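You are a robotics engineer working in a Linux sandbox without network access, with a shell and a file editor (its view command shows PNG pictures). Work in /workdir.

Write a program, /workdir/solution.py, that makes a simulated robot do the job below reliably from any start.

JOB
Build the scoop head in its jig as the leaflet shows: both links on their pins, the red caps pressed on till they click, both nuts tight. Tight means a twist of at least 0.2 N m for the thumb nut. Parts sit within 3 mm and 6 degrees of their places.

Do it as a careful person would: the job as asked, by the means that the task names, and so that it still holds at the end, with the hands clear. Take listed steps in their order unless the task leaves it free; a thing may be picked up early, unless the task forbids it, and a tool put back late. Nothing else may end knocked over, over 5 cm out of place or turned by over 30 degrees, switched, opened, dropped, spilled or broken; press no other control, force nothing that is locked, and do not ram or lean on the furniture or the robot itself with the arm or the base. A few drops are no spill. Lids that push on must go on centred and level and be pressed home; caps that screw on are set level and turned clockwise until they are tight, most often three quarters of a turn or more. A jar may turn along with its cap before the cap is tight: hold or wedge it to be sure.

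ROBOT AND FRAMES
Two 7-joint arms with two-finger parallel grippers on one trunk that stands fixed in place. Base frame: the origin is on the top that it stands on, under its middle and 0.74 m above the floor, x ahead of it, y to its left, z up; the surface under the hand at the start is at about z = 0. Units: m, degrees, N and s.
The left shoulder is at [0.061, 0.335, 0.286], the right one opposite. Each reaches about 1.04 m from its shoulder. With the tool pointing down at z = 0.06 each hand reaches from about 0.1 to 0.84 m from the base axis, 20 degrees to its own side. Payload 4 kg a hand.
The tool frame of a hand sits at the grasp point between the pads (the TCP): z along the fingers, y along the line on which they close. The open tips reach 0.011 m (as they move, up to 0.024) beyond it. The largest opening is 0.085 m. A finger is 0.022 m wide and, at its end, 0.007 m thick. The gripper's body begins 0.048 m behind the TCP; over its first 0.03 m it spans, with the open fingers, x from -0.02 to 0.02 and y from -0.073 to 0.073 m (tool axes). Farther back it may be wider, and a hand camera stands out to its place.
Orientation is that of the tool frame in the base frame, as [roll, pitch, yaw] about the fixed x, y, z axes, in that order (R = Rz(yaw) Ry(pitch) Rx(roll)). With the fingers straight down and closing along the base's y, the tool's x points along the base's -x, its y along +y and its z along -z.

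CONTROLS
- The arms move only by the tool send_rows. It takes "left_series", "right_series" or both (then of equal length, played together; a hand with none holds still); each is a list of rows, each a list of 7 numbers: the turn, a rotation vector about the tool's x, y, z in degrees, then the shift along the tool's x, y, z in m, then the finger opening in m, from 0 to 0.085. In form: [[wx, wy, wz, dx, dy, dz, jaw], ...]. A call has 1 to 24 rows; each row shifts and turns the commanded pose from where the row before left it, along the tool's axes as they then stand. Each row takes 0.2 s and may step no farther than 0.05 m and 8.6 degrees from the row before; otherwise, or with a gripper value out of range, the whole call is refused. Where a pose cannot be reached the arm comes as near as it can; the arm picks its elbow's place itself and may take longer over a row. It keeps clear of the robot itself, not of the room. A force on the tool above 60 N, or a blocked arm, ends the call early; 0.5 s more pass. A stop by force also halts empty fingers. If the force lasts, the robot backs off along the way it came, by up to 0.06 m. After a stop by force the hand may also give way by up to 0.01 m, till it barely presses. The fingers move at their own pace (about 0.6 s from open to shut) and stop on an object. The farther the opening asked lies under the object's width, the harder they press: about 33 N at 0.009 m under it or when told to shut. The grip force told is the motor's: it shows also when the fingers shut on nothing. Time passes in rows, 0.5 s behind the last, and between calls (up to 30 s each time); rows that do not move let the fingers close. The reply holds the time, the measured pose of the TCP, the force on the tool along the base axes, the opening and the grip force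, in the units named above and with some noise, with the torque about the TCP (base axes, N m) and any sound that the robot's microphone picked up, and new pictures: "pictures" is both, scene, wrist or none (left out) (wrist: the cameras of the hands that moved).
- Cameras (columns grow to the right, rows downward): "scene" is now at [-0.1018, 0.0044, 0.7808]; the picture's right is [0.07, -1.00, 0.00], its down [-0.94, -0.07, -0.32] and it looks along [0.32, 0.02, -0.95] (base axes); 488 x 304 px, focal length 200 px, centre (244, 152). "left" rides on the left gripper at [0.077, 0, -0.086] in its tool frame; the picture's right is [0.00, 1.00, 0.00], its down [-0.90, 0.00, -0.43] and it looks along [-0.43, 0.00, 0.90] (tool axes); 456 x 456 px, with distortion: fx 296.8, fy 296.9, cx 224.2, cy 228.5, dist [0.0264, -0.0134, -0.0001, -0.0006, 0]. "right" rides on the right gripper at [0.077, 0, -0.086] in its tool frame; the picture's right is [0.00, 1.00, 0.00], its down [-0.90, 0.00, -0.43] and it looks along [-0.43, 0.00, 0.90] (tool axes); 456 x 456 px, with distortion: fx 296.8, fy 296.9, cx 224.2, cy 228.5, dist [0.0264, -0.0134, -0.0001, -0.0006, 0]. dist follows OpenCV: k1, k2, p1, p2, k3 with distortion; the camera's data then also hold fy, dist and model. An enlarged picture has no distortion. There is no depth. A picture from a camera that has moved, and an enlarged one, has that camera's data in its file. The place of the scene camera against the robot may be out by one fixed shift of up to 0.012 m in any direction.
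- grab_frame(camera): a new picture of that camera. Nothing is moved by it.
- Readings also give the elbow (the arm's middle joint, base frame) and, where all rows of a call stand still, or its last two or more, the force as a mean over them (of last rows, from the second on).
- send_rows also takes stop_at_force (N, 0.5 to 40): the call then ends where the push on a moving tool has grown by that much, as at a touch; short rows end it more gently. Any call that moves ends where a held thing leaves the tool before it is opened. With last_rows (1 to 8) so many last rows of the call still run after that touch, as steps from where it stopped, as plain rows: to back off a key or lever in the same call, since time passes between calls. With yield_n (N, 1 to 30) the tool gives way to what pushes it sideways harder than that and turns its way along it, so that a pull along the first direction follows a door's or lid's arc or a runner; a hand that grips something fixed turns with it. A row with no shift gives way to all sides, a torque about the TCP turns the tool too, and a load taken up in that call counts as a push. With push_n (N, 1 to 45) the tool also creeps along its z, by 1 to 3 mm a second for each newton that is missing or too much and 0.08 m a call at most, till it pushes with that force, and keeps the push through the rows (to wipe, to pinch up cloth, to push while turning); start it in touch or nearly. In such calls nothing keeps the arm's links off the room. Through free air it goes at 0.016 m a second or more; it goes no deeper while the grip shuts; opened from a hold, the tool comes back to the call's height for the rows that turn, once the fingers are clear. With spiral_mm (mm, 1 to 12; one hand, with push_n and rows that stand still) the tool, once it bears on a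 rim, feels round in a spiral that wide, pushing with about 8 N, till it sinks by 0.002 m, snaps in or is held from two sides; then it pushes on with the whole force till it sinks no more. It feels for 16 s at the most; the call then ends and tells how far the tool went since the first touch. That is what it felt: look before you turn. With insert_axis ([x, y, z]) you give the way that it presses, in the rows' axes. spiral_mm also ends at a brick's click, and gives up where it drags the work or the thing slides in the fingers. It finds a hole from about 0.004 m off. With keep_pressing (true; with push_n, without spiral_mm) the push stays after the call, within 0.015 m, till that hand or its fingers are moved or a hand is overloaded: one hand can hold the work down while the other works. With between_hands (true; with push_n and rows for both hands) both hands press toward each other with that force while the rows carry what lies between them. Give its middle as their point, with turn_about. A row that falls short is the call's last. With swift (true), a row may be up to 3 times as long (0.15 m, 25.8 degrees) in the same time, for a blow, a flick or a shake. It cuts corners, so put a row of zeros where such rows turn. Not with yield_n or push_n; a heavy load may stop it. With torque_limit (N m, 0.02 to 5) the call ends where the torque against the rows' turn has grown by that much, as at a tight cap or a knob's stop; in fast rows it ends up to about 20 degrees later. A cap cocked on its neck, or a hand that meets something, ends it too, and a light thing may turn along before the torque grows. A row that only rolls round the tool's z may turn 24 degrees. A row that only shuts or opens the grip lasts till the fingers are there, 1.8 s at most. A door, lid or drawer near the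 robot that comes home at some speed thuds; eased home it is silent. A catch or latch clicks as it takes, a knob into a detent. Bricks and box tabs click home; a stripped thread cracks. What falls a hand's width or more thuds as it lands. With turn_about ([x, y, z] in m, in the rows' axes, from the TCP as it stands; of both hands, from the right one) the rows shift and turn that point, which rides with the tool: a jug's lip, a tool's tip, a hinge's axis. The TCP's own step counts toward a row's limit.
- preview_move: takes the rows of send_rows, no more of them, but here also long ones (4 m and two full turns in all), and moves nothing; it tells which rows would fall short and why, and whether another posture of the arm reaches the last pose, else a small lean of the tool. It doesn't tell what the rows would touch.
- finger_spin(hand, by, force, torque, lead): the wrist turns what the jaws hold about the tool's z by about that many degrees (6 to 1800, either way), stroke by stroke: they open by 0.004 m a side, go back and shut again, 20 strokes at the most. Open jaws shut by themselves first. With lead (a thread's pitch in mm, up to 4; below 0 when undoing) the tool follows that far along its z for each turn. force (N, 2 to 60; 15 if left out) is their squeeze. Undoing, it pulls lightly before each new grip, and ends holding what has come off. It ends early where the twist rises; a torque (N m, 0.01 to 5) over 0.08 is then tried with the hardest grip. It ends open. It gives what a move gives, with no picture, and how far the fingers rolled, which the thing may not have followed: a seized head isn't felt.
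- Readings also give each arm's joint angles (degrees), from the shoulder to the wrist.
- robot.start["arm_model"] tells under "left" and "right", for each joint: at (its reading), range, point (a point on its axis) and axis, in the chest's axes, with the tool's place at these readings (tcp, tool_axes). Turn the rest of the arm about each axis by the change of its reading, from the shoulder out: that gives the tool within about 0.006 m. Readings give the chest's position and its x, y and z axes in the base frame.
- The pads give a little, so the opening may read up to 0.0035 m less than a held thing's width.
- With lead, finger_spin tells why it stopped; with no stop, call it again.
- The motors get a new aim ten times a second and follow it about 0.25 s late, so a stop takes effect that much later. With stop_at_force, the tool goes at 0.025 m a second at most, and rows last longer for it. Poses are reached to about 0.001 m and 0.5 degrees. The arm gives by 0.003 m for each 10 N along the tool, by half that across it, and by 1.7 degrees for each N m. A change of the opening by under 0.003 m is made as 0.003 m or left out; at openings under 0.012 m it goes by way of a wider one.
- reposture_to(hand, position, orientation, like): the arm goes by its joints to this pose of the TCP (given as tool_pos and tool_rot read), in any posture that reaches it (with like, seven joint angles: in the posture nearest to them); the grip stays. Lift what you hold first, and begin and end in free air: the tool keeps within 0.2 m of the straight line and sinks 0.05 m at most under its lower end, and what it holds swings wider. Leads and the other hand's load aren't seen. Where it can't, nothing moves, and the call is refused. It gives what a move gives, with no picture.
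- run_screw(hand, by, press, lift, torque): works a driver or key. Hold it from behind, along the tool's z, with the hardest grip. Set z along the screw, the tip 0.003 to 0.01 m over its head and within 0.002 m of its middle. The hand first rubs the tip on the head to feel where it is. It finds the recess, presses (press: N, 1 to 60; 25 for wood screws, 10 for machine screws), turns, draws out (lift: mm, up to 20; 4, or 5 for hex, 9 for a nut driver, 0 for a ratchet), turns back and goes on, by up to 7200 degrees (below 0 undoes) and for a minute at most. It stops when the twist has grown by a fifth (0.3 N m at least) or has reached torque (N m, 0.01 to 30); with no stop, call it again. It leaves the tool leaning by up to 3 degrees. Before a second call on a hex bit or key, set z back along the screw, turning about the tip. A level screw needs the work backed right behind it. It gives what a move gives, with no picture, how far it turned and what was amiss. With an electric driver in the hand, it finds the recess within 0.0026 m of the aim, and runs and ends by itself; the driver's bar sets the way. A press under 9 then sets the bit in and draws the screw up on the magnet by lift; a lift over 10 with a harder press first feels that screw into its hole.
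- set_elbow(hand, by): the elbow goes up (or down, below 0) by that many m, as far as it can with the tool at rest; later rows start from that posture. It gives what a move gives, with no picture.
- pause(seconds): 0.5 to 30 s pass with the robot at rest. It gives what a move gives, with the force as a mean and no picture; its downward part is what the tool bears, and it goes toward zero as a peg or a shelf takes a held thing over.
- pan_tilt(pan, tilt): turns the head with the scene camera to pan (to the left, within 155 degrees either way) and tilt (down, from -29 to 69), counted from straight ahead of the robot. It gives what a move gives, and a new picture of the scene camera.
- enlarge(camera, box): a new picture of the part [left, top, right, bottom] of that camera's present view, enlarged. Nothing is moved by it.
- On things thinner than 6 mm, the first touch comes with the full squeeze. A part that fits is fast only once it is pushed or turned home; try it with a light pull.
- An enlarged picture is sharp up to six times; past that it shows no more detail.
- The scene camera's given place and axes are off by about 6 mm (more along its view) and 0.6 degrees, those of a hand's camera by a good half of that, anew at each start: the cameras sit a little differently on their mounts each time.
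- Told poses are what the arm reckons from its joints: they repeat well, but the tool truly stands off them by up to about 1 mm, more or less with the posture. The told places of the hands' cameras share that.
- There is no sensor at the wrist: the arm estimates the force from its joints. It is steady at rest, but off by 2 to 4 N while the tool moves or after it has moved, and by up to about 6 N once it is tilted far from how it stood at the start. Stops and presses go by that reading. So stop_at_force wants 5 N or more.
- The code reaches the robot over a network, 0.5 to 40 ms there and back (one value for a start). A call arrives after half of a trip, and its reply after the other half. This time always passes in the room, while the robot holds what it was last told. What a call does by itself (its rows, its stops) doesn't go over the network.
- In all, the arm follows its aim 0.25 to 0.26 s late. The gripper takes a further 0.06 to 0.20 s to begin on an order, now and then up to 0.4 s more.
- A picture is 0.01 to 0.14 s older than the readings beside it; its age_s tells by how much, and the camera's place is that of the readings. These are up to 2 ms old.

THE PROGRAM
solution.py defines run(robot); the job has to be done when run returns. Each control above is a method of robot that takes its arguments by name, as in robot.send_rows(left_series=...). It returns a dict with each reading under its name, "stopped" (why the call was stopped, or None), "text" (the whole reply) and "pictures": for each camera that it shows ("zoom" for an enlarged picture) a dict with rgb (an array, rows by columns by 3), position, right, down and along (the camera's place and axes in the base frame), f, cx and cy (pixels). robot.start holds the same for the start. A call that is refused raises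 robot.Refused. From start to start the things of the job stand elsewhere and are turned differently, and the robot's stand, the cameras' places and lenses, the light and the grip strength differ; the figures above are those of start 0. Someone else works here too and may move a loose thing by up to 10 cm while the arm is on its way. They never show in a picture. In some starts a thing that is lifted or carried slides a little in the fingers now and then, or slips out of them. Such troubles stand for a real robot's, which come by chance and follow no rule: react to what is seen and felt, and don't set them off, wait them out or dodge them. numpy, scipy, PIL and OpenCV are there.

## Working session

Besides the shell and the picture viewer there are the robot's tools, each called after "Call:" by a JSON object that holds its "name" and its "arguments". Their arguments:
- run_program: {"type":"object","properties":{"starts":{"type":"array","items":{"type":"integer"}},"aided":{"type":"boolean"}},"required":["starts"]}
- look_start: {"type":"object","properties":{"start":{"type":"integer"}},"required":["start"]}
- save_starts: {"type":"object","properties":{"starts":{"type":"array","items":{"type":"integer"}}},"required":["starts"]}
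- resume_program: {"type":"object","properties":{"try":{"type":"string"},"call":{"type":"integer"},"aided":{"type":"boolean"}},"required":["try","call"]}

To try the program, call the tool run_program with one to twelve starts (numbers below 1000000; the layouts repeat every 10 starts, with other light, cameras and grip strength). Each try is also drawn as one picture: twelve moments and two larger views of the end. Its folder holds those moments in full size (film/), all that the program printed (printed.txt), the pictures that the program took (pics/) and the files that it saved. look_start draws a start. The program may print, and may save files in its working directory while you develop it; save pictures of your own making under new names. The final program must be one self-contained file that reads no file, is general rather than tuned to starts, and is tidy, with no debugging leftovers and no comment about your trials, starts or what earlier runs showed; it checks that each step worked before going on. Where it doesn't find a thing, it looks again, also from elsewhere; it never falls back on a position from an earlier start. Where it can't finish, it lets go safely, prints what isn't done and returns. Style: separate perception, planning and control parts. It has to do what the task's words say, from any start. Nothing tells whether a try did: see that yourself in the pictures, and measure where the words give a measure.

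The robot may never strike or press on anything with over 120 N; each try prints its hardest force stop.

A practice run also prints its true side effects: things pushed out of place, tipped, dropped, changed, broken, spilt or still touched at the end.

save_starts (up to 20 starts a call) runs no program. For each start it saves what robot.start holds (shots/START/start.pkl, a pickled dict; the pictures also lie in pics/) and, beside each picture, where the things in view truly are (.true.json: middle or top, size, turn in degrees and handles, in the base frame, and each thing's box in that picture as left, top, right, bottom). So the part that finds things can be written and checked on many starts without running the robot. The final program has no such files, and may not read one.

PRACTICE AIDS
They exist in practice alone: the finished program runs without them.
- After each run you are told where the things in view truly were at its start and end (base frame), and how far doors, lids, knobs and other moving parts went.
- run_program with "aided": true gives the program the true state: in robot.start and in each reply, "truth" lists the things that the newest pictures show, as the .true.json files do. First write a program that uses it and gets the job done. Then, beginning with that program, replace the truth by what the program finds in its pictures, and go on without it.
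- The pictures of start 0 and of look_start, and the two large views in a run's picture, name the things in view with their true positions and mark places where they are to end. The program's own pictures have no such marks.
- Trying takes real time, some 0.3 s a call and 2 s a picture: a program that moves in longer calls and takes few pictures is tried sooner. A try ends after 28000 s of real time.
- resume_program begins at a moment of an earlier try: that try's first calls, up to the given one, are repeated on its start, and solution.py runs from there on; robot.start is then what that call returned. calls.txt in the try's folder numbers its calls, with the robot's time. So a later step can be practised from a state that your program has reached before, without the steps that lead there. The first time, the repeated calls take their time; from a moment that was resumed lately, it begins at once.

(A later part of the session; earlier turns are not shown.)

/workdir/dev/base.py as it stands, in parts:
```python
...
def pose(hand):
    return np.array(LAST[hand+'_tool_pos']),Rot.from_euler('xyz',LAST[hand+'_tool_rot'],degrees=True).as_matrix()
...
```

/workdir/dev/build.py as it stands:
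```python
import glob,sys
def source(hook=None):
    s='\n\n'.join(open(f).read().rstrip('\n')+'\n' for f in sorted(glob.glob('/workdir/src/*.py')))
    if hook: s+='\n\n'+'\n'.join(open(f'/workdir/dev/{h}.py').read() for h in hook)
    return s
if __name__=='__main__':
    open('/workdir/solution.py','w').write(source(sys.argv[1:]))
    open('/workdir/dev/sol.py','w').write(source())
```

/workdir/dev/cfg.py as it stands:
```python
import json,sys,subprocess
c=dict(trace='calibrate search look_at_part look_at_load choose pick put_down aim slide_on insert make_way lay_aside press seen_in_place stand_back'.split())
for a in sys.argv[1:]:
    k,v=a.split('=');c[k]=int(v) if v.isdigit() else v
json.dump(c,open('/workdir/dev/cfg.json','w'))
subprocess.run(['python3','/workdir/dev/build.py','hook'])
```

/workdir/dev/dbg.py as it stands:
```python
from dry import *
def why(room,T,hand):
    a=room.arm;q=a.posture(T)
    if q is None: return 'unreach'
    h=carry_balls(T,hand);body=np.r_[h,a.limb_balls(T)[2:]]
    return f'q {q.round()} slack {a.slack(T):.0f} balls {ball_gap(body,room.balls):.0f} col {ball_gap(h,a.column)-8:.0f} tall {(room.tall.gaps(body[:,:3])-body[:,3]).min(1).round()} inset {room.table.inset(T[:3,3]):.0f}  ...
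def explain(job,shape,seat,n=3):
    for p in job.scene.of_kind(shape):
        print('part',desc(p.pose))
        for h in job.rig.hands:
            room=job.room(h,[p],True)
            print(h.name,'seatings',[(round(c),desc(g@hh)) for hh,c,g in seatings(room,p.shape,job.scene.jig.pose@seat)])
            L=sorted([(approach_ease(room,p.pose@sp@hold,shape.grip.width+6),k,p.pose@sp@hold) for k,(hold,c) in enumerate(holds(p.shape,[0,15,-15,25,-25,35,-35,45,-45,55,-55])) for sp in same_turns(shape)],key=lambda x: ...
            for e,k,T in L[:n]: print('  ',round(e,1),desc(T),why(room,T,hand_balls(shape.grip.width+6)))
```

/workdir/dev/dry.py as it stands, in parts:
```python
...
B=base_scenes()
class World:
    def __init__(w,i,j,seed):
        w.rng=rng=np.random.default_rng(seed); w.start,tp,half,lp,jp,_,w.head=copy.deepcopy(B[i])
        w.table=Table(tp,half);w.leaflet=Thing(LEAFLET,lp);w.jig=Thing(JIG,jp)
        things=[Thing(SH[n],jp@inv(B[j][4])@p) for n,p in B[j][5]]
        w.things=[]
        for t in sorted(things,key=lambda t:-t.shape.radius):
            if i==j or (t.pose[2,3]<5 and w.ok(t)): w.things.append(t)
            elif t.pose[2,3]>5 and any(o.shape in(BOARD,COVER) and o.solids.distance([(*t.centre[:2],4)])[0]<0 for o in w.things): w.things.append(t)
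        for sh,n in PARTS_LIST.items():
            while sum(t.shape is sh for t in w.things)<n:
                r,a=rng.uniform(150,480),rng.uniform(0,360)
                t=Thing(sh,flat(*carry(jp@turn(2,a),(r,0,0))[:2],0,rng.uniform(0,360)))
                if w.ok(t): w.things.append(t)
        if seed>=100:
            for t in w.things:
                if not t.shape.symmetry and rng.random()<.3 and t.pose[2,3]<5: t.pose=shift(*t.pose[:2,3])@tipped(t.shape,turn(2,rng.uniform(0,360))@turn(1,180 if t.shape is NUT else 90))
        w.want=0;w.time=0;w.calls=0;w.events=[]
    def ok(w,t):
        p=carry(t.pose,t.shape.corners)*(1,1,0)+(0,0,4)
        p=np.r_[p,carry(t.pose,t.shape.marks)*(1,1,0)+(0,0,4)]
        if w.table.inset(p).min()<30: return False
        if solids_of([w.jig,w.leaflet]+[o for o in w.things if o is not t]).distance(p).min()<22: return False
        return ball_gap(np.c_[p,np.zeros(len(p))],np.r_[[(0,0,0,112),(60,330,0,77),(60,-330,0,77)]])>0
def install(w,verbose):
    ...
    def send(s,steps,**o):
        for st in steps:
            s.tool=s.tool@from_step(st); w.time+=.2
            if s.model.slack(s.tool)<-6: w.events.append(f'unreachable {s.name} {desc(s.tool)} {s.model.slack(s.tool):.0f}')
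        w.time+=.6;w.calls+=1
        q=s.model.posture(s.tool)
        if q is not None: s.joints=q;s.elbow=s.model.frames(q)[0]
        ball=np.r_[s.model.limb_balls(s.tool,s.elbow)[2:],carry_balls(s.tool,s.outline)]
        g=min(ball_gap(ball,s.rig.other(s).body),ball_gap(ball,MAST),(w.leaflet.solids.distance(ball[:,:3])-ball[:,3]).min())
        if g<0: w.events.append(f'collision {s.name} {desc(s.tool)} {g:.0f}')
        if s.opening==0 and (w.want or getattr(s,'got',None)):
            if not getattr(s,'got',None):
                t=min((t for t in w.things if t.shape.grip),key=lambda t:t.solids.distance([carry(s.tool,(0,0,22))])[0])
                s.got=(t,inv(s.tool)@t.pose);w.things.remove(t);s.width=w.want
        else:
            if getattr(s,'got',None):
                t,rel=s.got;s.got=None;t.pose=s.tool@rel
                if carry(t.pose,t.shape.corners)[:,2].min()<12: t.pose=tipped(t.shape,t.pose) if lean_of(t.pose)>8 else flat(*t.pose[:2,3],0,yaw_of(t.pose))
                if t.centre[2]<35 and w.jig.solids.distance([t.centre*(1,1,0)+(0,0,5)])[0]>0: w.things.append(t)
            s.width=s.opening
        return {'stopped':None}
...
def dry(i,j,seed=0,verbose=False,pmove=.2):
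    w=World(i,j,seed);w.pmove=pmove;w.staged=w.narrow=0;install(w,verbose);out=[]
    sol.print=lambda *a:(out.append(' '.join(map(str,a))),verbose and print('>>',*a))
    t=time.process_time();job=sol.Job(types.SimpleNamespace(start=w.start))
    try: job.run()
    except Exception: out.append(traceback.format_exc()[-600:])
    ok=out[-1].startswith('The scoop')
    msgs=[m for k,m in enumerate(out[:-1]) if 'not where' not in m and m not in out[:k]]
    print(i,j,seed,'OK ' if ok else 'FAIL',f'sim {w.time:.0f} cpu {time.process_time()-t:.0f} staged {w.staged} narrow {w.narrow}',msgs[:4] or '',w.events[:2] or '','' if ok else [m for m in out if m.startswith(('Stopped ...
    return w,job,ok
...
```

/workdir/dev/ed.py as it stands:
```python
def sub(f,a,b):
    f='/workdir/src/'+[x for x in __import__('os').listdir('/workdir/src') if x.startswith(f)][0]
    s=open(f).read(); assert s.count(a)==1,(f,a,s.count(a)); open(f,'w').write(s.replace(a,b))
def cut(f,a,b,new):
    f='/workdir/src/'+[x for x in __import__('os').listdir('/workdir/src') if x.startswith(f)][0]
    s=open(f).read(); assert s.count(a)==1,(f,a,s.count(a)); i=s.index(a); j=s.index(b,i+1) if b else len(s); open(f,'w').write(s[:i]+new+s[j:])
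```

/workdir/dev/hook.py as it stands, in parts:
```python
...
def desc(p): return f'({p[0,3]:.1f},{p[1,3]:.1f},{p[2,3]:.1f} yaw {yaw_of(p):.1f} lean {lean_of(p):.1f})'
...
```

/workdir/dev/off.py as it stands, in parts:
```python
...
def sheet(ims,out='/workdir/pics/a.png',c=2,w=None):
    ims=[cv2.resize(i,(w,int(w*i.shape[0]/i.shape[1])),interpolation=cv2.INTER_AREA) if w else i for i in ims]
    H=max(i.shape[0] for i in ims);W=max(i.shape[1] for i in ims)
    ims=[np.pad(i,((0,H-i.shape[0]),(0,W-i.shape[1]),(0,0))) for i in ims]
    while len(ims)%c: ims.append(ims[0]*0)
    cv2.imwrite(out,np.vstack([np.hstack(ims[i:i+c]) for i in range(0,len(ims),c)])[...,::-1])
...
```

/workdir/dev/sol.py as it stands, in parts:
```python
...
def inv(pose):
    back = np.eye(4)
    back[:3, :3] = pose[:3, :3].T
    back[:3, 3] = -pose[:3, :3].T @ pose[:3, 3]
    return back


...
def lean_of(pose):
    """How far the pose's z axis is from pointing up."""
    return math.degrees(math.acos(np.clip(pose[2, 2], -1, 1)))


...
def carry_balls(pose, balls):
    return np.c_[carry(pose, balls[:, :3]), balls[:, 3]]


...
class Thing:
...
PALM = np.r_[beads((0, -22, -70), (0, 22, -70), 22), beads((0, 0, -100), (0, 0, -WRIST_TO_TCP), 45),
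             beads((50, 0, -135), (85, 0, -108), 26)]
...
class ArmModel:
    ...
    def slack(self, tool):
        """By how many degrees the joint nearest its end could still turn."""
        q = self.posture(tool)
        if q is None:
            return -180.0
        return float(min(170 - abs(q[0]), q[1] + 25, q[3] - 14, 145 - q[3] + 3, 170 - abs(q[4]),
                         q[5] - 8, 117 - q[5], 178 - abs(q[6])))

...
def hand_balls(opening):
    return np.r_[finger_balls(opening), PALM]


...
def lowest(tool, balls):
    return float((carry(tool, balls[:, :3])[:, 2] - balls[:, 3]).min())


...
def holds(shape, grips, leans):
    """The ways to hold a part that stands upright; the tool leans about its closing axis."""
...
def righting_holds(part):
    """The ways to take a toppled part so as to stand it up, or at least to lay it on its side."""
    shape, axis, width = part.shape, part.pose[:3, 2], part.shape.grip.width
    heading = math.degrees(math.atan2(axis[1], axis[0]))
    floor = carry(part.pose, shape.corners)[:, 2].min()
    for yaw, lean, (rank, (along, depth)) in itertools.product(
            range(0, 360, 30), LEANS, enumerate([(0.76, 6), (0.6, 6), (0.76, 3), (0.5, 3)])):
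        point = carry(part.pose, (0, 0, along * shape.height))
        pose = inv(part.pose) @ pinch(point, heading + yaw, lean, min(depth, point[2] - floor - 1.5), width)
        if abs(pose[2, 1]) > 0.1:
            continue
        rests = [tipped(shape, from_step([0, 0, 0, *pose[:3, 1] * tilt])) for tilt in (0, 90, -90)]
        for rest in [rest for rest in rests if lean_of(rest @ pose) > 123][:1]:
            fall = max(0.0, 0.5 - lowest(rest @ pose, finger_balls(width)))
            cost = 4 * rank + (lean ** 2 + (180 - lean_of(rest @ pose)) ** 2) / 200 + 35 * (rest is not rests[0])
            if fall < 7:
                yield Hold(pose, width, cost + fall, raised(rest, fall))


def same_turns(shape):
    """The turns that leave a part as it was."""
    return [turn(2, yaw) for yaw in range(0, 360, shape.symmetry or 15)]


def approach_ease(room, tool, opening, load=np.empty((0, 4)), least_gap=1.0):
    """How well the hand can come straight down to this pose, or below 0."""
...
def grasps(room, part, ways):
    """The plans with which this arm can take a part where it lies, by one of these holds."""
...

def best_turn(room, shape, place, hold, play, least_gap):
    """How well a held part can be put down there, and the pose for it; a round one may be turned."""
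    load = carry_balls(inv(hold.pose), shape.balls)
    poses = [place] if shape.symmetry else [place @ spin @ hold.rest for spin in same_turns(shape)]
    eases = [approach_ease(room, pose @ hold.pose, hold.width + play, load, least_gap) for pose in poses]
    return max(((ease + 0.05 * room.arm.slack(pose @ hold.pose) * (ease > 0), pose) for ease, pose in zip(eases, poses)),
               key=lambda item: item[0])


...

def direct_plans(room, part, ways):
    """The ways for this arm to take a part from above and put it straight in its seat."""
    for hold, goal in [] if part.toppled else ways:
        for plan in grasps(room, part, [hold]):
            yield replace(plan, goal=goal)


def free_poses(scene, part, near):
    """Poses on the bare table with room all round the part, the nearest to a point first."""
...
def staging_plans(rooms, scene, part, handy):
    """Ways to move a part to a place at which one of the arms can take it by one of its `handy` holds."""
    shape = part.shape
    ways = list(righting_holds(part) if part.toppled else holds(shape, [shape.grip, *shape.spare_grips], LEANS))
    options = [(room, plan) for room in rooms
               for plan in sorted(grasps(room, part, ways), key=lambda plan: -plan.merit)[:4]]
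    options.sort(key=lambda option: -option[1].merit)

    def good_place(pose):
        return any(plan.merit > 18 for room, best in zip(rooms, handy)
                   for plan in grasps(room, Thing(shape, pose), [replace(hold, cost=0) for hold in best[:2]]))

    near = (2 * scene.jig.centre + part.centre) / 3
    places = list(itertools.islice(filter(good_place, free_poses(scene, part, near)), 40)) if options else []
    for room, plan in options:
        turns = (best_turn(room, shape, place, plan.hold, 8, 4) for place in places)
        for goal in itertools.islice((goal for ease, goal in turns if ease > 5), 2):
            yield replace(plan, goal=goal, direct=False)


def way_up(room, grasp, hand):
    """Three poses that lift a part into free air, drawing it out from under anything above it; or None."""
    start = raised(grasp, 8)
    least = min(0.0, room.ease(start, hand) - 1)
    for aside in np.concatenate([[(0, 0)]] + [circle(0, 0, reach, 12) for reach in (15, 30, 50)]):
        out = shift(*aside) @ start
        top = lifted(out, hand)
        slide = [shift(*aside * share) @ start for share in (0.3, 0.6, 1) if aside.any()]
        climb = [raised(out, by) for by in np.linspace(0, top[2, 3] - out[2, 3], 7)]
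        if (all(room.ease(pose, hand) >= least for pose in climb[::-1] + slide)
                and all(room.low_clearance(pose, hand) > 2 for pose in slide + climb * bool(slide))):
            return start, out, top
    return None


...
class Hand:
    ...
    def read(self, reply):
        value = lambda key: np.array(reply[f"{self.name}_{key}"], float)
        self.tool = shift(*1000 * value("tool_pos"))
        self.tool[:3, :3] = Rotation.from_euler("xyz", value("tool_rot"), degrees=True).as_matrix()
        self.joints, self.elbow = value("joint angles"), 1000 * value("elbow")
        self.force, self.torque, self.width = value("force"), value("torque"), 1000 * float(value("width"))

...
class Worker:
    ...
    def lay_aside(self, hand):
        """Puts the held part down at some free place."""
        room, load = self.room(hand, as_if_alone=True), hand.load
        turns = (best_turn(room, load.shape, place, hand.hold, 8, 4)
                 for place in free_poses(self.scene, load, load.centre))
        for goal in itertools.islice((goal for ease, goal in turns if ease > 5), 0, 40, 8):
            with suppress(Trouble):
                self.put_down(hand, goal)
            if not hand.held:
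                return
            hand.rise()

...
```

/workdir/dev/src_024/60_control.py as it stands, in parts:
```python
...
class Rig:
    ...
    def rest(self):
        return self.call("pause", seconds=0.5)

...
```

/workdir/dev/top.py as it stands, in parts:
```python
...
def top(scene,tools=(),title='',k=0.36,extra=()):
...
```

```bash
cd /workdir/dev; cat > _t.py <<'EOF'
from dbg import *
import dry
class Stop(BaseException): pass
_sp=sol.staging_plans;N=[0]
def sp(rooms,scene,part,handy):
    if part.toppled:
        N[0]+=1
        if N[0] in (1,5):
            print('PART',desc(part.pose),part.pose[:3,2])
            H=list(righting_holds(part));print(len(H),'holds',sum(lean_of(h.rest)<8 for h in H),'upright')
            for room in rooms:
                for h in sorted([h for h in H if lean_of(h.rest)<8],key=lambda h:h.cost)[:6]:
                    T=part.pose@h.pose;print(room.arm.name,round(h.cost),desc(T),round(lean_of(h.rest@h.pose)),why(room,T,hand_balls(h.width+6)),'palm',round(lowest(T,PALM)),round(lowest(h.rest@h.pose,PALM)))
            if N[0]==5:
                sheet([top(scene,[],k=.55)],c=1);raise Stop
    return _sp(rooms,scene,part,handy)
sol.staging_plans=sp
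try: dry.dry(*map(int,sys.argv[1:]))
except Stop: pass
EOF
timeout 200 python3 _t.py 6 6 100 | cut -c1-220;  timeout 200 python3 _t.py 8 8 100 | cut -c1-220
```

```text
PART (185.9,-2.1,6.0 yaw 15.5 lean 90.0) [1.  0.3 0. ]
94 holds 30 upright
left 22 (211.4,5.0,24.5 yaw 15.5 lean 125.0) 145 q [ 33.  60.   0. 100. -41.  69. -16.] slack 48 balls 124 col 253 tall [-62. 134.] inset 396 low 13.6 palm -9 62
left 22 (211.4,5.0,24.5 yaw -164.5 lean 125.0) 145 q [ 33.  60.   0. 100. -41.  69. 164.] slack 14 balls 124 col 253 tall [-62. 134.] inset 396 low 13.6 palm 37 41
left 22 (209.0,4.3,26.5 yaw 15.5 lean 135.0) 135 q [ 37.  53.   0. 106. -40.  60. -19.] slack 42 balls 123 col 250 tall [-33. 167.] inset 394 low 17.0 palm 17 51
left 22 (209.0,4.3,26.5 yaw -164.5 lean 135.0) 135 q [ 37.  53.   0. 106. -40.  60. 161.] slack 17 balls 123 col 250 tall [-16. 167.] inset 394 low 17.0 palm 52 16
left 23 (212.7,5.4,22.7 yaw 15.5 lean 118.0) 152 q [ 31.  65.   0.  96. -41.  76. -14.] slack 41 balls 124 col 255 tall [-92. 116.] inset 397 low 10.6 palm -28 68
left 23 (212.7,5.4,22.7 yaw -164.5 lean 118.0) 152 q [ 31.  65.   0.  96. -41.  76. 166.] slack 12 balls 124 col 255 tall [-92. 116.] inset 397 low 10.6 palm 25 57
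right 22 (211.4,5.0,24.5 yaw 15.5 lean 125.0) 145 q [ 46.  66.   0.  79. -24.  86. -17.] slack 31 balls 124 col 284 tall [-62. 134.] inset 396 low 13.6 palm -9 62
right 22 (211.4,5.0,24.5 yaw -164.5 lean 125.0) 145 q [ 46.  66.   0.  79. -24.  86. 163.] slack 15 balls 124 col 284 tall [-62. 134.] inset 396 low 13.6 palm 37 41
right 22 (209.0,4.3,26.5 yaw 15.5 lean 135.0) 135 q [ 48.  58.   0.  88. -23.  75. -18.] slack 42 balls 123 col 283 tall [-33. 167.] inset 394 low 17.0 palm 17 51
right 22 (209.0,4.3,26.5 yaw -164.5 lean 135.0) 135 q [ 48.  58.   0.  88. -23.  75. 162.] slack 16 balls 123 col 283 tall [-16. 167.] inset 394 low 17.0 palm 52 16
right 23 (212.7,5.4,22.7 yaw 15.5 lean 118.0) 152 q [ 44.  71.   0.  73. -25.  94. -17.] slack 23 balls 124 col 284 tall [-92. 116.] inset 397 low 10.6 palm -28 68
right 23 (212.7,5.4,22.7 yaw -164.5 lean 118.0) 152 q [ 44.  71.   0.  73. -25.  94. 163.] slack 15 balls 124 col 284 tall [-92. 116.] inset 397 low 10.6 palm 25 57
PART (368.3,-78.8,6.0 yaw -1.9 lean 90.0) [1.  0.3 0. ]
94 holds 30 upright
left 22 (393.8,-71.9,24.5 yaw -165.0 lean 125.0) 145 q [ 30.  77.   0.  47. -36.  99. 144.] slack 18 balls 265 col 434 tall [-87.  60.] inset 327 low 54.8 palm 37 41
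left 22 (393.8,-71.9,24.5 yaw 15.0 lean 125.0) 145 q [ 30.  77.   0.  47. -36.  99. -36.] slack 18 balls 265 col 434 tall [-87.  60.] inset 327 low 54.8 palm -9 62
left 22 (391.4,-72.6,26.5 yaw -165.0 lean 135.0) 135 q [ 33.  69.   0.  58. -31.  87. 144.] slack 30 balls 262 col 428 tall [-49.  92.] inset 329 low 53.4 palm 52 16
left 22 (391.4,-72.6,26.5 yaw 15.0 lean 135.0) 135 q [ 33.  69.   0.  58. -31.  87. -36.] slack 30 balls 262 col 428 tall [-67.  92.] inset 329 low 53.4 palm 17 51
left 23 (395.1,-71.6,22.7 yaw 15.0 lean 118.0) 152 q [ 29.  83.   0.  39. -40. 107. -38.] slack 10 balls 258 col 437 tall [-100.   42.] inset 326 low 55.7 palm -28 68
left 23 (395.1,-71.6,22.7 yaw -165.0 lean 118.0) 152 q [ 29.  83.   0.  39. -40. 107. 142.] slack 10 balls 258 col 437 tall [-100.   42.] inset 326 low 55.7 palm 25 57
right 22 (393.8,-71.9,24.5 yaw -165.0 lean 125.0) 145 q [ 29.  76.   0.  50. -12. 108. 168.] slack 9 balls 268 col 337 tall [-87.  60.] inset 327 low 54.8 palm 37 41
right 22 (393.8,-71.9,24.5 yaw 15.0 lean 125.0) 145 q [ 29.  76.   0.  50. -12. 108. -12.] slack 9 balls 268 col 337 tall [-87.  60.] inset 327 low 54.8 palm -9 62
right 22 (391.4,-72.6,26.5 yaw -165.0 lean 135.0) 135 q [ 30.  67.   0.  63. -11.  93. 169.] slack 9 balls 268 col 335 tall [-49.  92.] inset 329 low 53.4 palm 52 16
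right 22 (391.4,-72.6,26.5 yaw 15.0 lean 135.0) 135 q [ 30.  67.   0.  63. -11.  93. -11.] slack 24 balls 268 col 335 tall [-67.  92.] inset 329 low 53.4 palm 17 51
right 23 (395.1,-71.6,22.7 yaw 15.0 lean 118.0) 152 q [ 29.  83.   0.  39. -14. 118. -13.] slack -1 balls 259 col 337 tall [-100.   42.] inset 326 low 55.7 palm -28 68
right 23 (395.1,-71.6,22.7 yaw -165.0 lean 118.0) 152 q [ 29.  83.   0.  39. -14. 118. 167.] slack -1 balls 259 col 337 tall [-100.   42.] inset 326 low 55.7 palm 25 57
PART (236.7,167.4,7.0 yaw -6.7 lean 90.0) [ 1.  -0.1  0. ]
90 holds 26 upright
left 25 (257.6,165.0,26.5 yaw -6.7 lean 135.0) 135 q [ 25.  53.   0. 104. -14.  66.  -7.] slack 44 balls 210 col 173 tall [ 58. 170.] inset 358 low 32.4 palm 17 51
left 25 (257.6,165.0,26.5 yaw 173.3 lean 135.0) 135 q [ 25.  53.   0. 104. -14.  66. 173.] slack 5 balls 210 col 173 tall [ 58. 170.] inset 358 low 32.4 palm 52 16
left 25 (259.8,164.7,24.5 yaw -6.7 lean 125.0) 145 q [ 23.  61.   0.  96. -14.  78.  -7.] slack 39 balls 211 col 173 tall [ 23. 133.] inset 358 low 31.7 palm -9 62
left 25 (259.8,164.7,24.5 yaw 173.3 lean 125.0) 145 q [ 23.  61.   0.  96. -14.  78. 173.] slack 5 balls 211 col 173 tall [ 23. 133.] inset 358 low 31.7 palm 37 40
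left 26 (260.8,164.6,22.7 yaw 173.3 lean 118.0) 152 q [ 23.  66.   0.  90. -14.  85. 174.] slack 4 balls 211 col 174 tall [ 15. 113.] inset 358 low 31.5 palm 25 57
left 26 (260.8,164.6,22.7 yaw -6.7 lean 118.0) 152 q [ 23.  66.   0.  90. -14.  85.  -6.] slack 32 balls 211 col 174 tall [ 15. 113.] inset 358 low 31.5 palm -28 67
right 25 (257.6,165.0,26.5 yaw -6.7 lean 135.0) 135 q [ 49.  67.   0.  63. -36.  81. -39.] slack 36 balls 165 col 429 tall [ 58. 170.] inset 358 low 32.4 palm 17 51
right 25 (257.6,165.0,26.5 yaw 173.3 lean 135.0) 135 q [ 49.  67.   0.  63. -36.  81. 141.] slack 36 balls 165 col 429 tall [ 58. 170.] inset 358 low 32.4 palm 52 16
right 25 (259.8,164.7,24.5 yaw -6.7 lean 125.0) 145 q [ 46.  74.   0.  55. -41.  91. -38.] slack 26 balls 165 col 433 tall [ 23. 133.] inset 358 low 31.7 palm -9 62
right 25 (259.8,164.7,24.5 yaw 173.3 lean 125.0) 145 q [ 46.  74.   0.  55. -41.  91. 142.] slack 26 balls 165 col 433 tall [ 23. 133.] inset 358 low 31.7 palm 37 40
right 26 (260.8,164.6,22.7 yaw 173.3 lean 118.0) 152 q [ 44.  80.   0.  48. -44.  98. 142.] slack 19 balls 166 col 436 tall [ -0. 113.] inset 358 low 31.5 palm 25 57
right 26 (260.8,164.6,22.7 yaw -6.7 lean 118.0) 152 q [ 44.  80.   0.  48. -44.  98. -38.] slack 19 balls 166 col 436 tall [ -0. 113.] inset 358 low 31.5 palm -28 67
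PART (201.9,100.5,17.5 yaw 105.0 lean 90.0) [-1.  -0.3  0. ]
92 holds 28 upright
left 23 (179.9,94.6,36.2 yaw -165.0 lean 135.0) 135 q [107.  48.   0. 133.  58.  45.  -1.] slack 15 balls -42 col 137 tall [209. 487.] inset 285 low 14.3 palm 26 51
left 23 (179.9,94.6,36.2 yaw 15.0 lean 135.0) 135 q [107.  48.   0. 133.  58.  45. 179.] slack -1 balls -42 col 137 tall [209. 487.] inset 285 low 14.3 palm 62 15
left 23 (178.0,94.1,34.2 yaw -165.0 lean 125.0) 145 q [113.  55.   0. 128.  54.  53.  -3.] slack 20 balls -62 col 137 tall [211. 488.] inset 283 low 18.0 palm 1 62
left 23 (178.0,94.1,34.2 yaw 15.0 lean 125.0) 145 q [113.  55.   0. 128.  54.  53. 177.] slack 1 balls -62 col 137 tall [211. 488.] inset 283 low 18.0 palm 47 40
left 24 (182.1,95.2,37.4 yaw -165.0 lean 145.0) 125 q [100.  41.   0. 137.  63.  36.   3.] slack 11 balls -4 col 137 tall [208. 487.] inset 288 low 11.8 palm 51 36
left 24 (182.1,95.2,37.4 yaw 15.0 lean 145.0) 125 q [ 100.   41.    0.  137.   63.   36. -177.] slack 1 balls -4 col 137 tall [208. 481.] inset 288 low 11.8 palm 73 -10
right 23 (179.9,94.6,36.2 yaw -165.0 lean 135.0) 135 q [104.  49.   0. 120.  80.  46.  16.] slack 28 balls -44 col 257 tall [209. 487.] inset 285 low 14.3 palm 26 51
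right 23 (179.9,94.6,36.2 yaw 15.0 lean 135.0) 135 q [ 104.   49.    0.  120.   80.   46. -164.] slack 14 balls -44 col 257 tall [209. 487.] inset 285 low 14.3 palm 62 15
right 23 (178.0,94.1,34.2 yaw -165.0 lean 125.0) 145 q [109.  55.   0. 118.  81.  56.   7.] slack 30 balls -67 col 264 tall [211. 488.] inset 283 low 18.0 palm 1 62
right 23 (178.0,94.1,34.2 yaw 15.0 lean 125.0) 145 q [ 109.   55.    0.  118.   81.   56. -173.] slack 5 balls -67 col 264 tall [211. 488.] inset 283 low 18.0 palm 47 40
right 24 (182.1,95.2,37.4 yaw -165.0 lean 145.0) 125 q [ 97.  43.   0. 119.  73.  36.  30.] slack 28 balls -4 col 259 tall [208. 487.] inset 288 low 11.8 palm 51 36
right 24 (182.1,95.2,37.4 yaw 15.0 lean 145.0) 125 q [  97.   43.    0.  119.   73.   36. -150.] slack 28 balls -4 col 259 tall [208. 481.] inset 288 low 11.8 palm 73 -10
```

```bash
cd /workdir/dev; cat > _e.py <<'EOF'
from ed import *
sub('50','''        for rest in [rest for rest in rests if lean_of(rest @ pose) > 123][:1]:''','''        for rest in [rest for rest in rests if lean_of(rest @ pose) > 123 and lowest(rest @ pose, PALM) > 22][:1]:''')
cut('50','def best_turn(','def direct_plans','''def placings(room, shape, place, hold, play, least_gap):
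    """The poses in which a held part can be put down there, each with its ease, the best first.

    A round part may be turned in any way.
    """
    load = carry_balls(inv(hold.pose), shape.balls)
    poses = [place] if shape.symmetry else [place @ spin @ hold.rest for spin in same_turns(shape)]
    eases = [approach_ease(room, pose @ hold.pose, hold.width + play, load, least_gap) for pose in poses]
    return sorted(((ease + 0.05 * room.arm.slack(pose @ hold.pose), pose) for ease, pose in zip(eases, poses)
                   if ease > 0), key=lambda item: -item[0])


def seatings(room, shape, seat):
    """The upright holds with which this arm can seat a part, each with the part's pose for it."""
    return [(replace(hold, cost=hold.cost - ease), goal) for hold in holds(shape, [shape.grip], [0])
            for ease, goal in placings(room, shape, seat, hold, 1, -0.6)[:1]]


''')
cut('50','''    near = (2 * scene.jig.centre''','def way_up','''    def can_go_on(thing):
        onward = (hold for hold in righting_holds(thing) if lean_of(hold.rest) < 1)
        return not thing.toppled or any(any(grasps(room, thing, [hold])) for hold in onward for room in rooms)

    near = (2 * scene.jig.centre + part.centre) / 3
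    places = list(itertools.islice(filter(good_place, free_poses(scene, part, near)), 40)) if options else []
    for room, plan in options:
        goals = (next((goal for ease, goal in placings(room, shape, place, plan.hold, 8, 4)
                       if ease > 5 and can_go_on(Thing(shape, goal))), None) for place in places)
        for goal in itertools.islice((goal for goal in goals if goal is not None), 2):
            yield replace(plan, goal=goal, direct=False)


''')
sub('70','''        turns = (best_turn(room, load.shape, place, hand.hold, 8, 4)
                 for place in free_poses(self.scene, load, load.centre))
        for goal in itertools.islice((goal for ease, goal in turns if ease > 5), 0, 40, 8):''','''        goals = (goal for place in free_poses(self.scene, load, load.centre)
                 for ease, goal in placings(room, load.shape, place, hand.hold, 8, 4)[:1] if ease > 5)
        for goal in itertools.islice(goals, 0, 40, 8):''')
s=open('dry.py').read()
s=s.replace("        w.time+=.6;w.calls+=1\n","        w.time+=.6;w.calls+=1\n        if w.time>1100: raise TooLong\n").replace("class World:","class TooLong(BaseException): pass\nclass World:")
s=s.replace("    except Exception: out.append(traceback.format_exc()[-600:])","    except TooLong: out.append('Stopped: too long at '+str(len(job.scene.fitted)))\n    except Exception: out.append(traceback.format_exc()[-600:])")
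open('dry.py','w').write(s)
EOF
python3 _e.py; python3 build.py; (timeout 280 python3 -u dry.py 6 6 100 | cut -c1-170 | tail -1) & (timeout 280 python3 -u dry.py 8 8 100 | cut -c1-170| tail -1 > /tmp/o8); wait; cat /tmp/o8
```

```text
6 6 100 OK  sim 459 cpu 35 staged 3.0 narrow 0   
8 8 100 OK  sim 523 cpu 42 staged 6.0 narrow 0   
```

```bash
cd /workdir/dev; python3 cfg.py; rm -rf src_025; cp -r ../src src_025; df -h /workdir | tail -1; du -sh /workdir/runs
```

```text
/dev/vda        252G  3.9G   78G   5% /
2.3G	/workdir/runs
```

Call:
{"name": "run_program", "arguments": {"starts": [40,41,42,43,44,45,46,47,48,49]}}

```text
start 40: the program ran to its end; ended at 909 s after 441 calls; force stops 0; side effects: none; picture: runs/025_start40/film.png
truly, at the start (base frame, m): scoop jaw middle [0.278, 0.311, 0.029], turned -98.0 degrees; bush middle [0.201, 0.362, 0.01], turned 47.0 degrees; scoop jaw middle [0.003, -0.108, 0.029], turned -117.0 degrees; link middle [0.212, -0.262, 0.019], turned -94.0 degrees; slider middle [0.367, 0.056, 0.009], turned -160.0 degrees; cover plate middle [0.258, -0.123, 0.004], turned -117.0 degrees; pin cap middle [0.336, 0.169, 0.007], turned -156.0 degrees; thumb nut middle [0.394, 0.396, 0.009], turned -18.0 degrees; pin cap middle [0.236, -0.092, 0.015], turned 13.0 degrees; scoop leaflet middle [0.559, 0.092, 0.133], turned -94.0 degrees; parts board middle [0.181, 0.483, 0.009], turned -70.0 degrees; insulating tape middle [0.622, 0.545, 0.01], turned -90.0 degrees
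truly, at the end (base frame, m): scoop jaw middle [0.204, 0.033, 0.051], turned 0.0 degrees; bush middle [0.227, 0.2, 0.061], turned 17.0 degrees; link middle [0.203, 0.087, 0.066], turned -110.0 degrees; scoop jaw middle [0.25, 0.033, 0.051], turned -1.0 degrees; link middle [0.251, 0.087, 0.066], turned -70.0 degrees; slider middle [0.227, 0.171, 0.061], turned 0.0 degrees; cover plate middle [0.227, 0.141, 0.075], turned 0.0 degrees; pin cap middle [0.263, 0.053, 0.078], turned -155.0 degrees; thumb nut middle [0.227, 0.2, 0.088], turned 46.0 degrees; thumb nut middle [0.227, 0.15, 0.088], turned -63.0 degrees; scoop leaflet middle [0.559, 0.092, 0.133], turned -94.0 degrees; parts board middle [0.181, 0.483, 0.009], turned -70.0 degrees; parts board middle [0.269, -0.265, 0.009], turned -94.0 degrees; safety goggles middle [0.592, -0.365, 0.037], turned -105.0 degrees
left jaw: the left jaw does not lie as it did
The scoop head is built.
calls 441 real 1436 sim 908.9

start 41: the program ran to its end; ended at 1143 s after 567 calls; force stops 0; side effects: none; picture: runs/025_start41/film.png
truly, at the start (base frame, m): scoop jaw middle [0.166, 0.031, 0.029], turned -156.0 degrees; link middle [0.278, 0.171, 0.019], turned -93.0 degrees; scoop jaw middle [0.372, -0.411, 0.029], turned -93.0 degrees; bush middle [0.336, -0.637, 0.018], turned -8.0 degrees; slider middle [0.343, 0.007, 0.009], turned -2.0 degrees; cover plate middle [0.187, -0.446, 0.004], turned -65.0 degrees; thumb nut middle [0.291, 0.048, 0.009], turned 79.0 degrees; scoop leaflet middle [0.554, -0.211, 0.133], turned -93.0 degrees; insulating tape middle [0.622, 0.245, 0.01], turned -90.0 degrees; parts board middle [0.335, 0.168, 0.009], turned -93.0 degrees; parts board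 middle [0.272, -0.587, 0.009], turned -91.0 degrees; safety goggles middle [0.592, -0.665, 0.037], turned -105.0 degrees
truly, at the end (base frame, m): scoop jaw middle [0.204, -0.267, 0.051], turned 1.0 degrees; link middle [0.251, -0.214, 0.066], turned -69.0 degrees; scoop jaw middle [0.251, -0.267, 0.051], turned 0.0 degrees; link middle [0.203, -0.214, 0.066], turned -110.0 degrees; slider middle [0.227, -0.13, 0.061], turned 0.0 degrees; cover plate middle [0.227, -0.16, 0.075], turned 0.0 degrees; pin cap middle [0.263, -0.246, 0.078], turned -21.0 degrees; thumb nut middle [0.227, -0.15, 0.088], turned -106.0 degrees; thumb nut middle [0.227, -0.1, 0.088], turned -104.0 degrees; parts board middle [0.335, 0.168, 0.009], turned -93.0 degrees; scoop leaflet middle [0.554, -0.211, 0.133], turned -93.0 degrees; insulating tape middle [0.622, 0.245, 0.01], turned -90.0 degrees; roller middle [0.338, 0.685, 0.021], turned -90.0 degrees; roller middle [0.384, 0.685, 0.021], turned -90.0 degrees; roller cradle middle [0.315, 0.685, 0.012], turned -90.0 degrees
right cap: the cap does not lie as it did
cover: the cover slipped out
back nut: the nut is not where it seemed to be
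The scoop head is built.
calls 567 real 1753 sim 1142.7

start 42: the program ran to its end; ended at 487 s after 342 calls; force stops 0; side effects: none; picture: runs/025_start42/film.png
truly, at the start (base frame, m): scoop jaw middle [0.369, 0.064, 0.029], turned -102.0 degrees; link middle [0.45, 0.474, 0.019], turned -113.0 degrees; scoop jaw middle [0.278, -0.036, 0.029], turned -78.0 degrees; slider middle [0.201, 0.324, 0.009], turned -14.0 degrees; cover plate middle [0.11, -0.079, 0.004], turned -166.0 degrees; pin cap middle [0.483, 0.167, 0.007], turned -125.0 degrees; thumb nut middle [0.466, 0.231, 0.009], turned -167.0 degrees; thumb nut middle [0.269, -0.209, 0.009], turned 109.0 degrees; parts board middle [0.502, 0.452, 0.009], turned -113.0 degrees; scoop leaflet middle [0.514, -0.047, 0.133], turned -131.0 degrees
truly, at the end (base frame, m): scoop jaw middle [0.167, 0.091, 0.051], turned -45.0 degrees; link middle [0.204, 0.13, 0.066], turned -154.0 degrees; scoop jaw middle [0.2, 0.058, 0.051], turned -45.0 degrees; link middle [0.239, 0.096, 0.066], turned 66.0 degrees; slider middle [0.281, 0.173, 0.061], turned -45.0 degrees; cover plate middle [0.11, -0.079, 0.004], turned -166.0 degrees; pin cap middle [0.224, 0.064, 0.078], turned 106.0 degrees; thumb nut middle [0.466, 0.231, 0.009], turned -167.0 degrees; pin cap middle [-0.123, -0.002, 0.007], turned -48.0 degrees; thumb nut middle [0.269, -0.209, 0.009], turned 109.0 degrees; safety goggles middle [0.16, -0.465, 0.037], turned -150.0 degrees; scoop leaflet middle [0.514, -0.047, 0.133], turned -131.0 degrees; parts board middle [0.502, 0.452, 0.009], turned -113.0 degrees
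right link: the link slipped out
right cap: no way was found to take the cap
right cap: no way was found to take the cap
right cap: no way was found to take the cap
right cap: no way was found to take the cap
right cap: no way was found to take the cap
right cap: no way was found to take the cap
right cap: no way was found to take the cap
right cap: no way was found to take the cap
right cap: no way was found to take the cap
right cap: no way was found to take the cap
Stopped: the right cap could not be put in. Not done: right cap, cover, front nut, back nut.
calls 342 real 728 sim 487.0

start 43: the program ran to its end; ended at 1173 s after 699 calls; force stops 0; side effects: none; picture: runs/025_start43/film.png
truly, at the start (base frame, m): scoop jaw middle [0.269, -0.201, 0.029], turned 71.0 degrees; link middle [0.069, -0.224, 0.019], turned 4.0 degrees; scoop jaw middle [0.571, -0.206, 0.029], turned 73.0 degrees; bush middle [0.913, -0.175, 0.01], turned 119.0 degrees; link middle [0.8, -0.159, 0.019], turned 3.0 degrees; slider middle [0.053, 0.182, 0.009], turned -110.0 degrees; cover plate middle [0.554, 0.072, 0.004], turned -82.0 degrees; thumb nut middle [0.147, -0.186, 0.013], turned -91.0 degrees; pin cap middle [0.749, 0.018, 0.007], turned -41.0 degrees; thumb nut middle [0.662, 0.051, 0.009], turned 161.0 degrees; scoop leaflet middle [0.436, 0.238, 0.133], turned -1.0 degrees
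truly, at the end (base frame, m): scoop jaw middle [0.467, -0.096, 0.051], turned 90.0 degrees; scoop jaw middle [0.467, -0.049, 0.051], turned 91.0 degrees; bush middle [0.3, -0.073, 0.062], turned -144.0 degrees; link middle [0.413, -0.098, 0.066], turned 160.0 degrees; slider middle [0.329, -0.074, 0.061], turned 91.0 degrees; cover plate middle [0.359, -0.073, 0.075], turned 90.0 degrees; thumb nut middle [0.277, -0.139, 0.025], turned 145.0 degrees; pin cap middle [0.446, -0.109, 0.078], turned -117.0 degrees; thumb nut middle [0.35, -0.073, 0.088], turned 22.0 degrees; scoop leaflet middle [0.436, 0.238, 0.133], turned -1.0 degrees
left jaw: the left jaw does not lie as it did
slider: the slider slipped out
right cap: the cap does not lie as it did
back nut: the nut does not lie as it did
back nut: the nut does not lie as it did
back nut: the nut is not where it seemed to be
back nut: the nut slipped out
back nut: the nut is not where it seemed to be
back nut: no way was found to take the nut
back nut: no way was found to take the nut
back nut: no way was found to take the nut
back nut: no way was found to take the nut
back nut: no way was found to take the nut
Stopped: the back nut could not be put in. Not done: back nut.
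calls 699 real 1769 sim 1172.8

start 44: the program ran to its end; ended at 1014 s after 496 calls; force stops 0; side effects: none; picture: runs/025_start44/film.png
truly, at the start (base frame, m): scoop jaw middle [0.112, 0.07, 0.029], turned -9.0 degrees; bush middle [0.36, 0.099, 0.01], turned -44.0 degrees; link middle [0.186, 0.291, 0.019], turned -85.0 degrees; scoop jaw middle [0.246, -0.319, 0.029], turned 84.0 degrees; slider middle [0.201, 0.169, 0.009], turned -100.0 degrees; cover plate middle [0.351, -0.182, 0.004], turned 10.0 degrees; pin cap middle [0.305, 0.088, 0.007], turned -5.0 degrees; thumb nut middle [0.312, 0.267, 0.017], turned 102.0 degrees; scoop leaflet middle [0.526, 0.019, 0.133], turned -82.0 degrees; parts board middle [0.243, 0.297, 0.009], turned -85.0 degrees; insulating tape middle [0.622, 0.345, 0.01], turned -90.0 degrees
truly, at the end (base frame, m): scoop jaw middle [0.202, -0.167, 0.051], turned -2.0 degrees; bush middle [0.227, -0.05, 0.061], turned -76.0 degrees; link middle [0.251, -0.113, 0.066], turned 109.0 degrees; scoop jaw middle [0.25, -0.167, 0.051], turned 0.0 degrees; link middle [0.203, -0.112, 0.066], turned -111.0 degrees; slider middle [0.228, -0.028, 0.061], turned 0.0 degrees; cover plate middle [0.227, -0.059, 0.075], turned 0.0 degrees; pin cap middle [0.263, -0.147, 0.078], turned -20.0 degrees; thumb nut middle [0.227, -0.05, 0.088], turned -110.0 degrees; thumb nut middle [0.227, 0.0, 0.088], turned 82.0 degrees; scoop leaflet middle [0.526, 0.019, 0.133], turned -82.0 degrees; parts board middle [0.243, 0.297, 0.009], turned -85.0 degrees; parts board middle [0.228, -0.514, 0.009], turned -89.0 degrees; safety goggles middle [0.592, -0.565, 0.037], turned -105.0 degrees
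back nut: the nut does not lie as it did
The scoop head is built.
calls 496 real 1684 sim 1014.3

start 45: the program ran to its end; ended at 1534 s after 819 calls; force stops 0; side effects: none; picture: runs/025_start45/film.png
truly, at the start (base frame, m): scoop jaw middle [0.126, 0.122, 0.029], turned -114.0 degrees; link middle [0.309, 0.21, 0.019], turned -110.0 degrees; scoop jaw middle [0.067, -0.501, 0.029], turned -55.0 degrees; link middle [0.215, -0.624, 0.019], turned -84.0 degrees; slider middle [0.324, 0.009, 0.009], turned -36.0 degrees; cover plate middle [0.257, -0.409, 0.004], turned -107.0 degrees; thumb nut middle [0.391, 0.142, 0.017], turned 73.0 degrees; pin cap middle [0.35, -0.335, 0.007], turned -122.0 degrees; thumb nut middle [0.28, -0.615, 0.017], turned -169.0 degrees; scoop leaflet middle [0.528, -0.14, 0.133], turned -98.0 degrees; parts board middle [0.272, -0.617, 0.009], turned -84.0 degrees; safety goggles middle [0.592, -0.665, 0.037], turned -105.0 degrees; parts board middle [0.362, 0.19, 0.009], turned -110.0 degrees
truly, at the end (base frame, m): scoop jaw middle [0.202, -0.267, 0.051], turned -1.0 degrees; link middle [0.251, -0.213, 0.066], turned -69.0 degrees; scoop jaw middle [0.25, -0.267, 0.051], turned 0.0 degrees; link middle [0.202, -0.213, 0.066], turned -110.0 degrees; slider middle [0.226, -0.129, 0.061], turned 0.0 degrees; cover plate middle [0.227, -0.159, 0.075], turned 0.0 degrees; thumb nut middle [0.227, -0.15, 0.088], turned 6.0 degrees; pin cap middle [0.263, -0.246, 0.078], turned -101.0 degrees; thumb nut middle [0.227, -0.1, 0.088], turned 173.0 degrees; scoop leaflet middle [0.528, -0.14, 0.133], turned -98.0 degrees; parts board middle [0.362, 0.19, 0.009], turned -110.0 degrees; insulating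 tape middle [0.622, 0.245, 0.01], turned -90.0 degrees
left jaw: the left jaw slipped out
front bush: the bush does not lie as it did
back bush: the bush is not where it seemed to be
back nut: the nut slipped out
back nut: the nut does not lie as it did
back nut: the nut is not where it seemed to be
The scoop head is built.
calls 819 real 2229 sim 1534.0

start 46: the program ran to its end; ended at 903 s after 423 calls; force stops 0; side effects: none; picture: runs/025_start46/film.png
truly, at the start (base frame, m): scoop jaw middle [0.193, -0.293, 0.029], turned -15.0 degrees; link middle [0.09, 0.097, 0.019], turned -42.0 degrees; scoop jaw middle [0.337, -0.377, 0.029], turned 138.0 degrees; bush middle [0.439, -0.309, 0.01], turned -180.0 degrees; link middle [0.52, -0.532, 0.019], turned -75.0 degrees; slider middle [0.096, -0.098, 0.009], turned -3.0 degrees; cover plate middle [0.481, -0.352, 0.004], turned -41.0 degrees; thumb nut middle [0.174, 0.031, 0.009], turned -98.0 degrees; pin cap middle [0.665, -0.251, 0.007], turned -30.0 degrees; thumb nut middle [0.503, -0.342, 0.017], turned 32.0 degrees; scoop leaflet middle [0.553, -0.012, 0.133], turned -34.0 degrees; parts board middle [0.575, -0.517, 0.009], turned -75.0 degrees
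truly, at the end (base frame, m): scoop jaw middle [0.332, -0.257, 0.051], turned 44.0 degrees; link middle [0.294, -0.218, 0.066], turned -66.0 degrees; scoop jaw middle [0.366, -0.222, 0.051], turned 47.0 degrees; bush middle [0.232, -0.122, 0.061], turned -135.0 degrees; slider middle [0.252, -0.142, 0.061], turned 46.0 degrees; cover plate middle [0.273, -0.164, 0.075], turned 45.0 degrees; thumb nut middle [0.267, -0.158, 0.088], turned 131.0 degrees; pin cap middle [0.309, -0.251, 0.078], turned 44.0 degrees; thumb nut middle [0.231, -0.122, 0.088], turned -66.0 degrees; insulating tape middle [0.267, 0.401, 0.01], turned -45.0 degrees; parts board middle [0.128, 0.139, 0.009], turned -42.0 degrees; scoop leaflet middle [0.553, -0.012, 0.133], turned -34.0 degrees
The scoop head is built.
calls 423 real 1527 sim 902.6

start 47: the program ran to its end; ended at 1159 s after 664 calls; force stops 0; side effects: none; picture: runs/025_start47/film.png
truly, at the start (base frame, m): scoop jaw middle [0.332, 0.041, 0.029], turned -120.0 degrees; bush middle [0.412, 0.033, 0.01], turned 109.0 degrees; link middle [0.197, 0.209, 0.019], turned -76.0 degrees; scoop jaw middle [0.093, -0.572, 0.029], turned 12.0 degrees; slider middle [0.149, 0.033, 0.009], turned -60.0 degrees; cover plate middle [0.367, -0.319, 0.004], turned -175.0 degrees; thumb nut middle [0.062, 0.182, 0.009], turned -118.0 degrees; pin cap middle [0.458, -0.492, 0.007], turned -134.0 degrees; thumb nut middle [0.301, -0.74, 0.009], turned -120.0 degrees; scoop leaflet middle [0.539, -0.148, 0.133], turned -90.0 degrees; safety goggles middle [0.592, -0.665, 0.037], turned -105.0 degrees; parts board middle [0.247, -0.58, 0.009], turned -90.0 degrees
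truly, at the end (base frame, m): scoop jaw middle [0.332, 0.041, 0.029], turned -120.0 degrees; bush middle [0.412, 0.033, 0.01], turned 109.0 degrees; link middle [0.197, 0.209, 0.019], turned -76.0 degrees; scoop jaw middle [0.089, -0.134, 0.021], turned -74.0 degrees; bush middle [0.182, -0.377, 0.01], turned 116.0 degrees; slider middle [0.149, 0.033, 0.009], turned -60.0 degrees; cover plate middle [0.367, -0.319, 0.004], turned -175.0 degrees; thumb nut middle [0.062, 0.182, 0.009], turned -118.0 degrees; insulating tape middle [0.622, 0.245, 0.01], turned -90.0 degrees; parts board middle [0.247, -0.58, 0.009], turned -90.0 degrees; scoop leaflet middle [0.539, -0.148, 0.133], turned -90.0 degrees; parts board middle [0.253, 0.223, 0.009], turned -76.0 degrees
left jaw: the left jaw slipped out
left jaw: the left jaw is not where it seemed to be
left jaw: the left jaw is not where it seemed to be
left jaw: the left jaw is not where it seemed to be
left jaw: the left jaw is not where it seemed to be
Stopped: the left jaw is nowhere to be seen. Not done: left jaw, right jaw, front bush, back bush, slider, left link, right link, left cap, right cap, cover, front nut, back nut.
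calls 664 real 1689 sim 1159.3

start 48: the program ran to its end; ended at 878 s after 404 calls; force stops 0; side effects: none; picture: runs/025_start48/film.png
truly, at the start (base frame, m): scoop jaw middle [0.04, -0.129, 0.029], turned 23.0 degrees; link middle [0.275, 0.292, 0.019], turned -62.0 degrees; scoop jaw middle [0.191, -0.275, 0.029], turned -100.0 degrees; bush middle [0.336, -0.301, 0.01], turned -4.0 degrees; slider middle [0.338, 0.115, 0.009], turned 80.0 degrees; cover plate middle [0.22, -0.358, 0.004], turned -87.0 degrees; thumb nut middle [0.13, 0.16, 0.009], turned -119.0 degrees; pin cap middle [0.325, -0.369, 0.007], turned -42.0 degrees; thumb nut middle [0.407, -0.204, 0.009], turned -8.0 degrees; safety goggles middle [0.592, -0.565, 0.037], turned -105.0 degrees; scoop leaflet middle [0.549, -0.17, 0.133], turned -90.0 degrees; insulating tape middle [0.622, 0.345, 0.01], turned -90.0 degrees; parts board middle [0.325, 0.319, 0.009], turned -62.0 degrees; parts board middle [0.16, -0.511, 0.009], turned -87.0 degrees
truly, at the end (base frame, m): scoop jaw middle [0.204, -0.167, 0.051], turned 0.0 degrees; link middle [0.251, -0.114, 0.066], turned -70.0 degrees; scoop jaw middle [0.25, -0.167, 0.051], turned 0.0 degrees; link middle [0.203, -0.113, 0.066], turned 70.0 degrees; slider middle [0.228, -0.03, 0.061], turned 0.0 degrees; cover plate middle [0.227, -0.059, 0.075], turned 0.0 degrees; thumb nut middle [0.227, -0.05, 0.088], turned -179.0 degrees; thumb nut middle [0.227, 0.0, 0.088], turned -88.0 degrees; parts board middle [0.325, 0.319, 0.009], turned -62.0 degrees; scoop leaflet middle [0.549, -0.17, 0.133], turned -90.0 degrees; parts board middle [0.16, -0.511, 0.009], turned -87.0 degrees; safety goggles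 middle [0.592, -0.565, 0.037], turned -105.0 degrees
The scoop head is built.
calls 404 real 1370 sim 878.5

start 49: the program ran to its end; ended at 1043 s after 525 calls; force stops 0; side effects: none; picture: runs/025_start49/film.png
truly, at the start (base frame, m): scoop jaw middle [0.37, 0.183, 0.029], turned 21.0 degrees; scoop jaw middle [0.112, 0.115, 0.029], turned -170.0 degrees; link middle [0.176, -0.302, 0.019], turned -86.0 degrees; slider middle [0.436, 0.428, 0.009], turned -35.0 degrees; cover plate middle [0.33, -0.065, 0.004], turned -82.0 degrees; pin cap middle [0.325, 0.335, 0.007], turned 81.0 degrees; thumb nut middle [0.226, 0.35, 0.009], turned -146.0 degrees; pin cap middle [0.435, -0.212, 0.007], turned -172.0 degrees; thumb nut middle [0.309, -0.346, 0.017], turned -69.0 degrees; scoop leaflet middle [0.565, 0.1, 0.133], turned -84.0 degrees; parts board middle [0.234, 0.502, 0.009], turned -79.0 degrees; insulating tape middle [0.622, 0.545, 0.01], turned -90.0 degrees
truly, at the end (base frame, m): scoop jaw middle [0.203, 0.033, 0.051], turned -1.0 degrees; link middle [0.203, 0.087, 0.066], turned -111.0 degrees; scoop jaw middle [0.251, 0.034, 0.051], turned 1.0 degrees; link middle [0.251, 0.087, 0.066], turned 111.0 degrees; slider middle [0.226, 0.17, 0.061], turned 0.0 degrees; cover plate middle [0.227, 0.141, 0.075], turned 0.0 degrees; pin cap middle [0.19, 0.054, 0.078], turned -9.0 degrees; thumb nut middle [0.227, 0.15, 0.088], turned 170.0 degrees; pin cap middle [0.263, 0.055, 0.078], turned -142.0 degrees; thumb nut middle [0.227, 0.2, 0.088], turned -22.0 degrees; parts board middle [0.234, 0.502, 0.009], turned -79.0 degrees; scoop leaflet middle [0.565, 0.1, 0.133], turned -84.0 degrees; insulating tape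 middle [0.622, 0.545, 0.01], turned -90.0 degrees
back nut: the nut is not where it seemed to be
back nut: the nut is not where it seemed to be
The scoop head is built.
calls 525 real 1693 sim 1042.9
```

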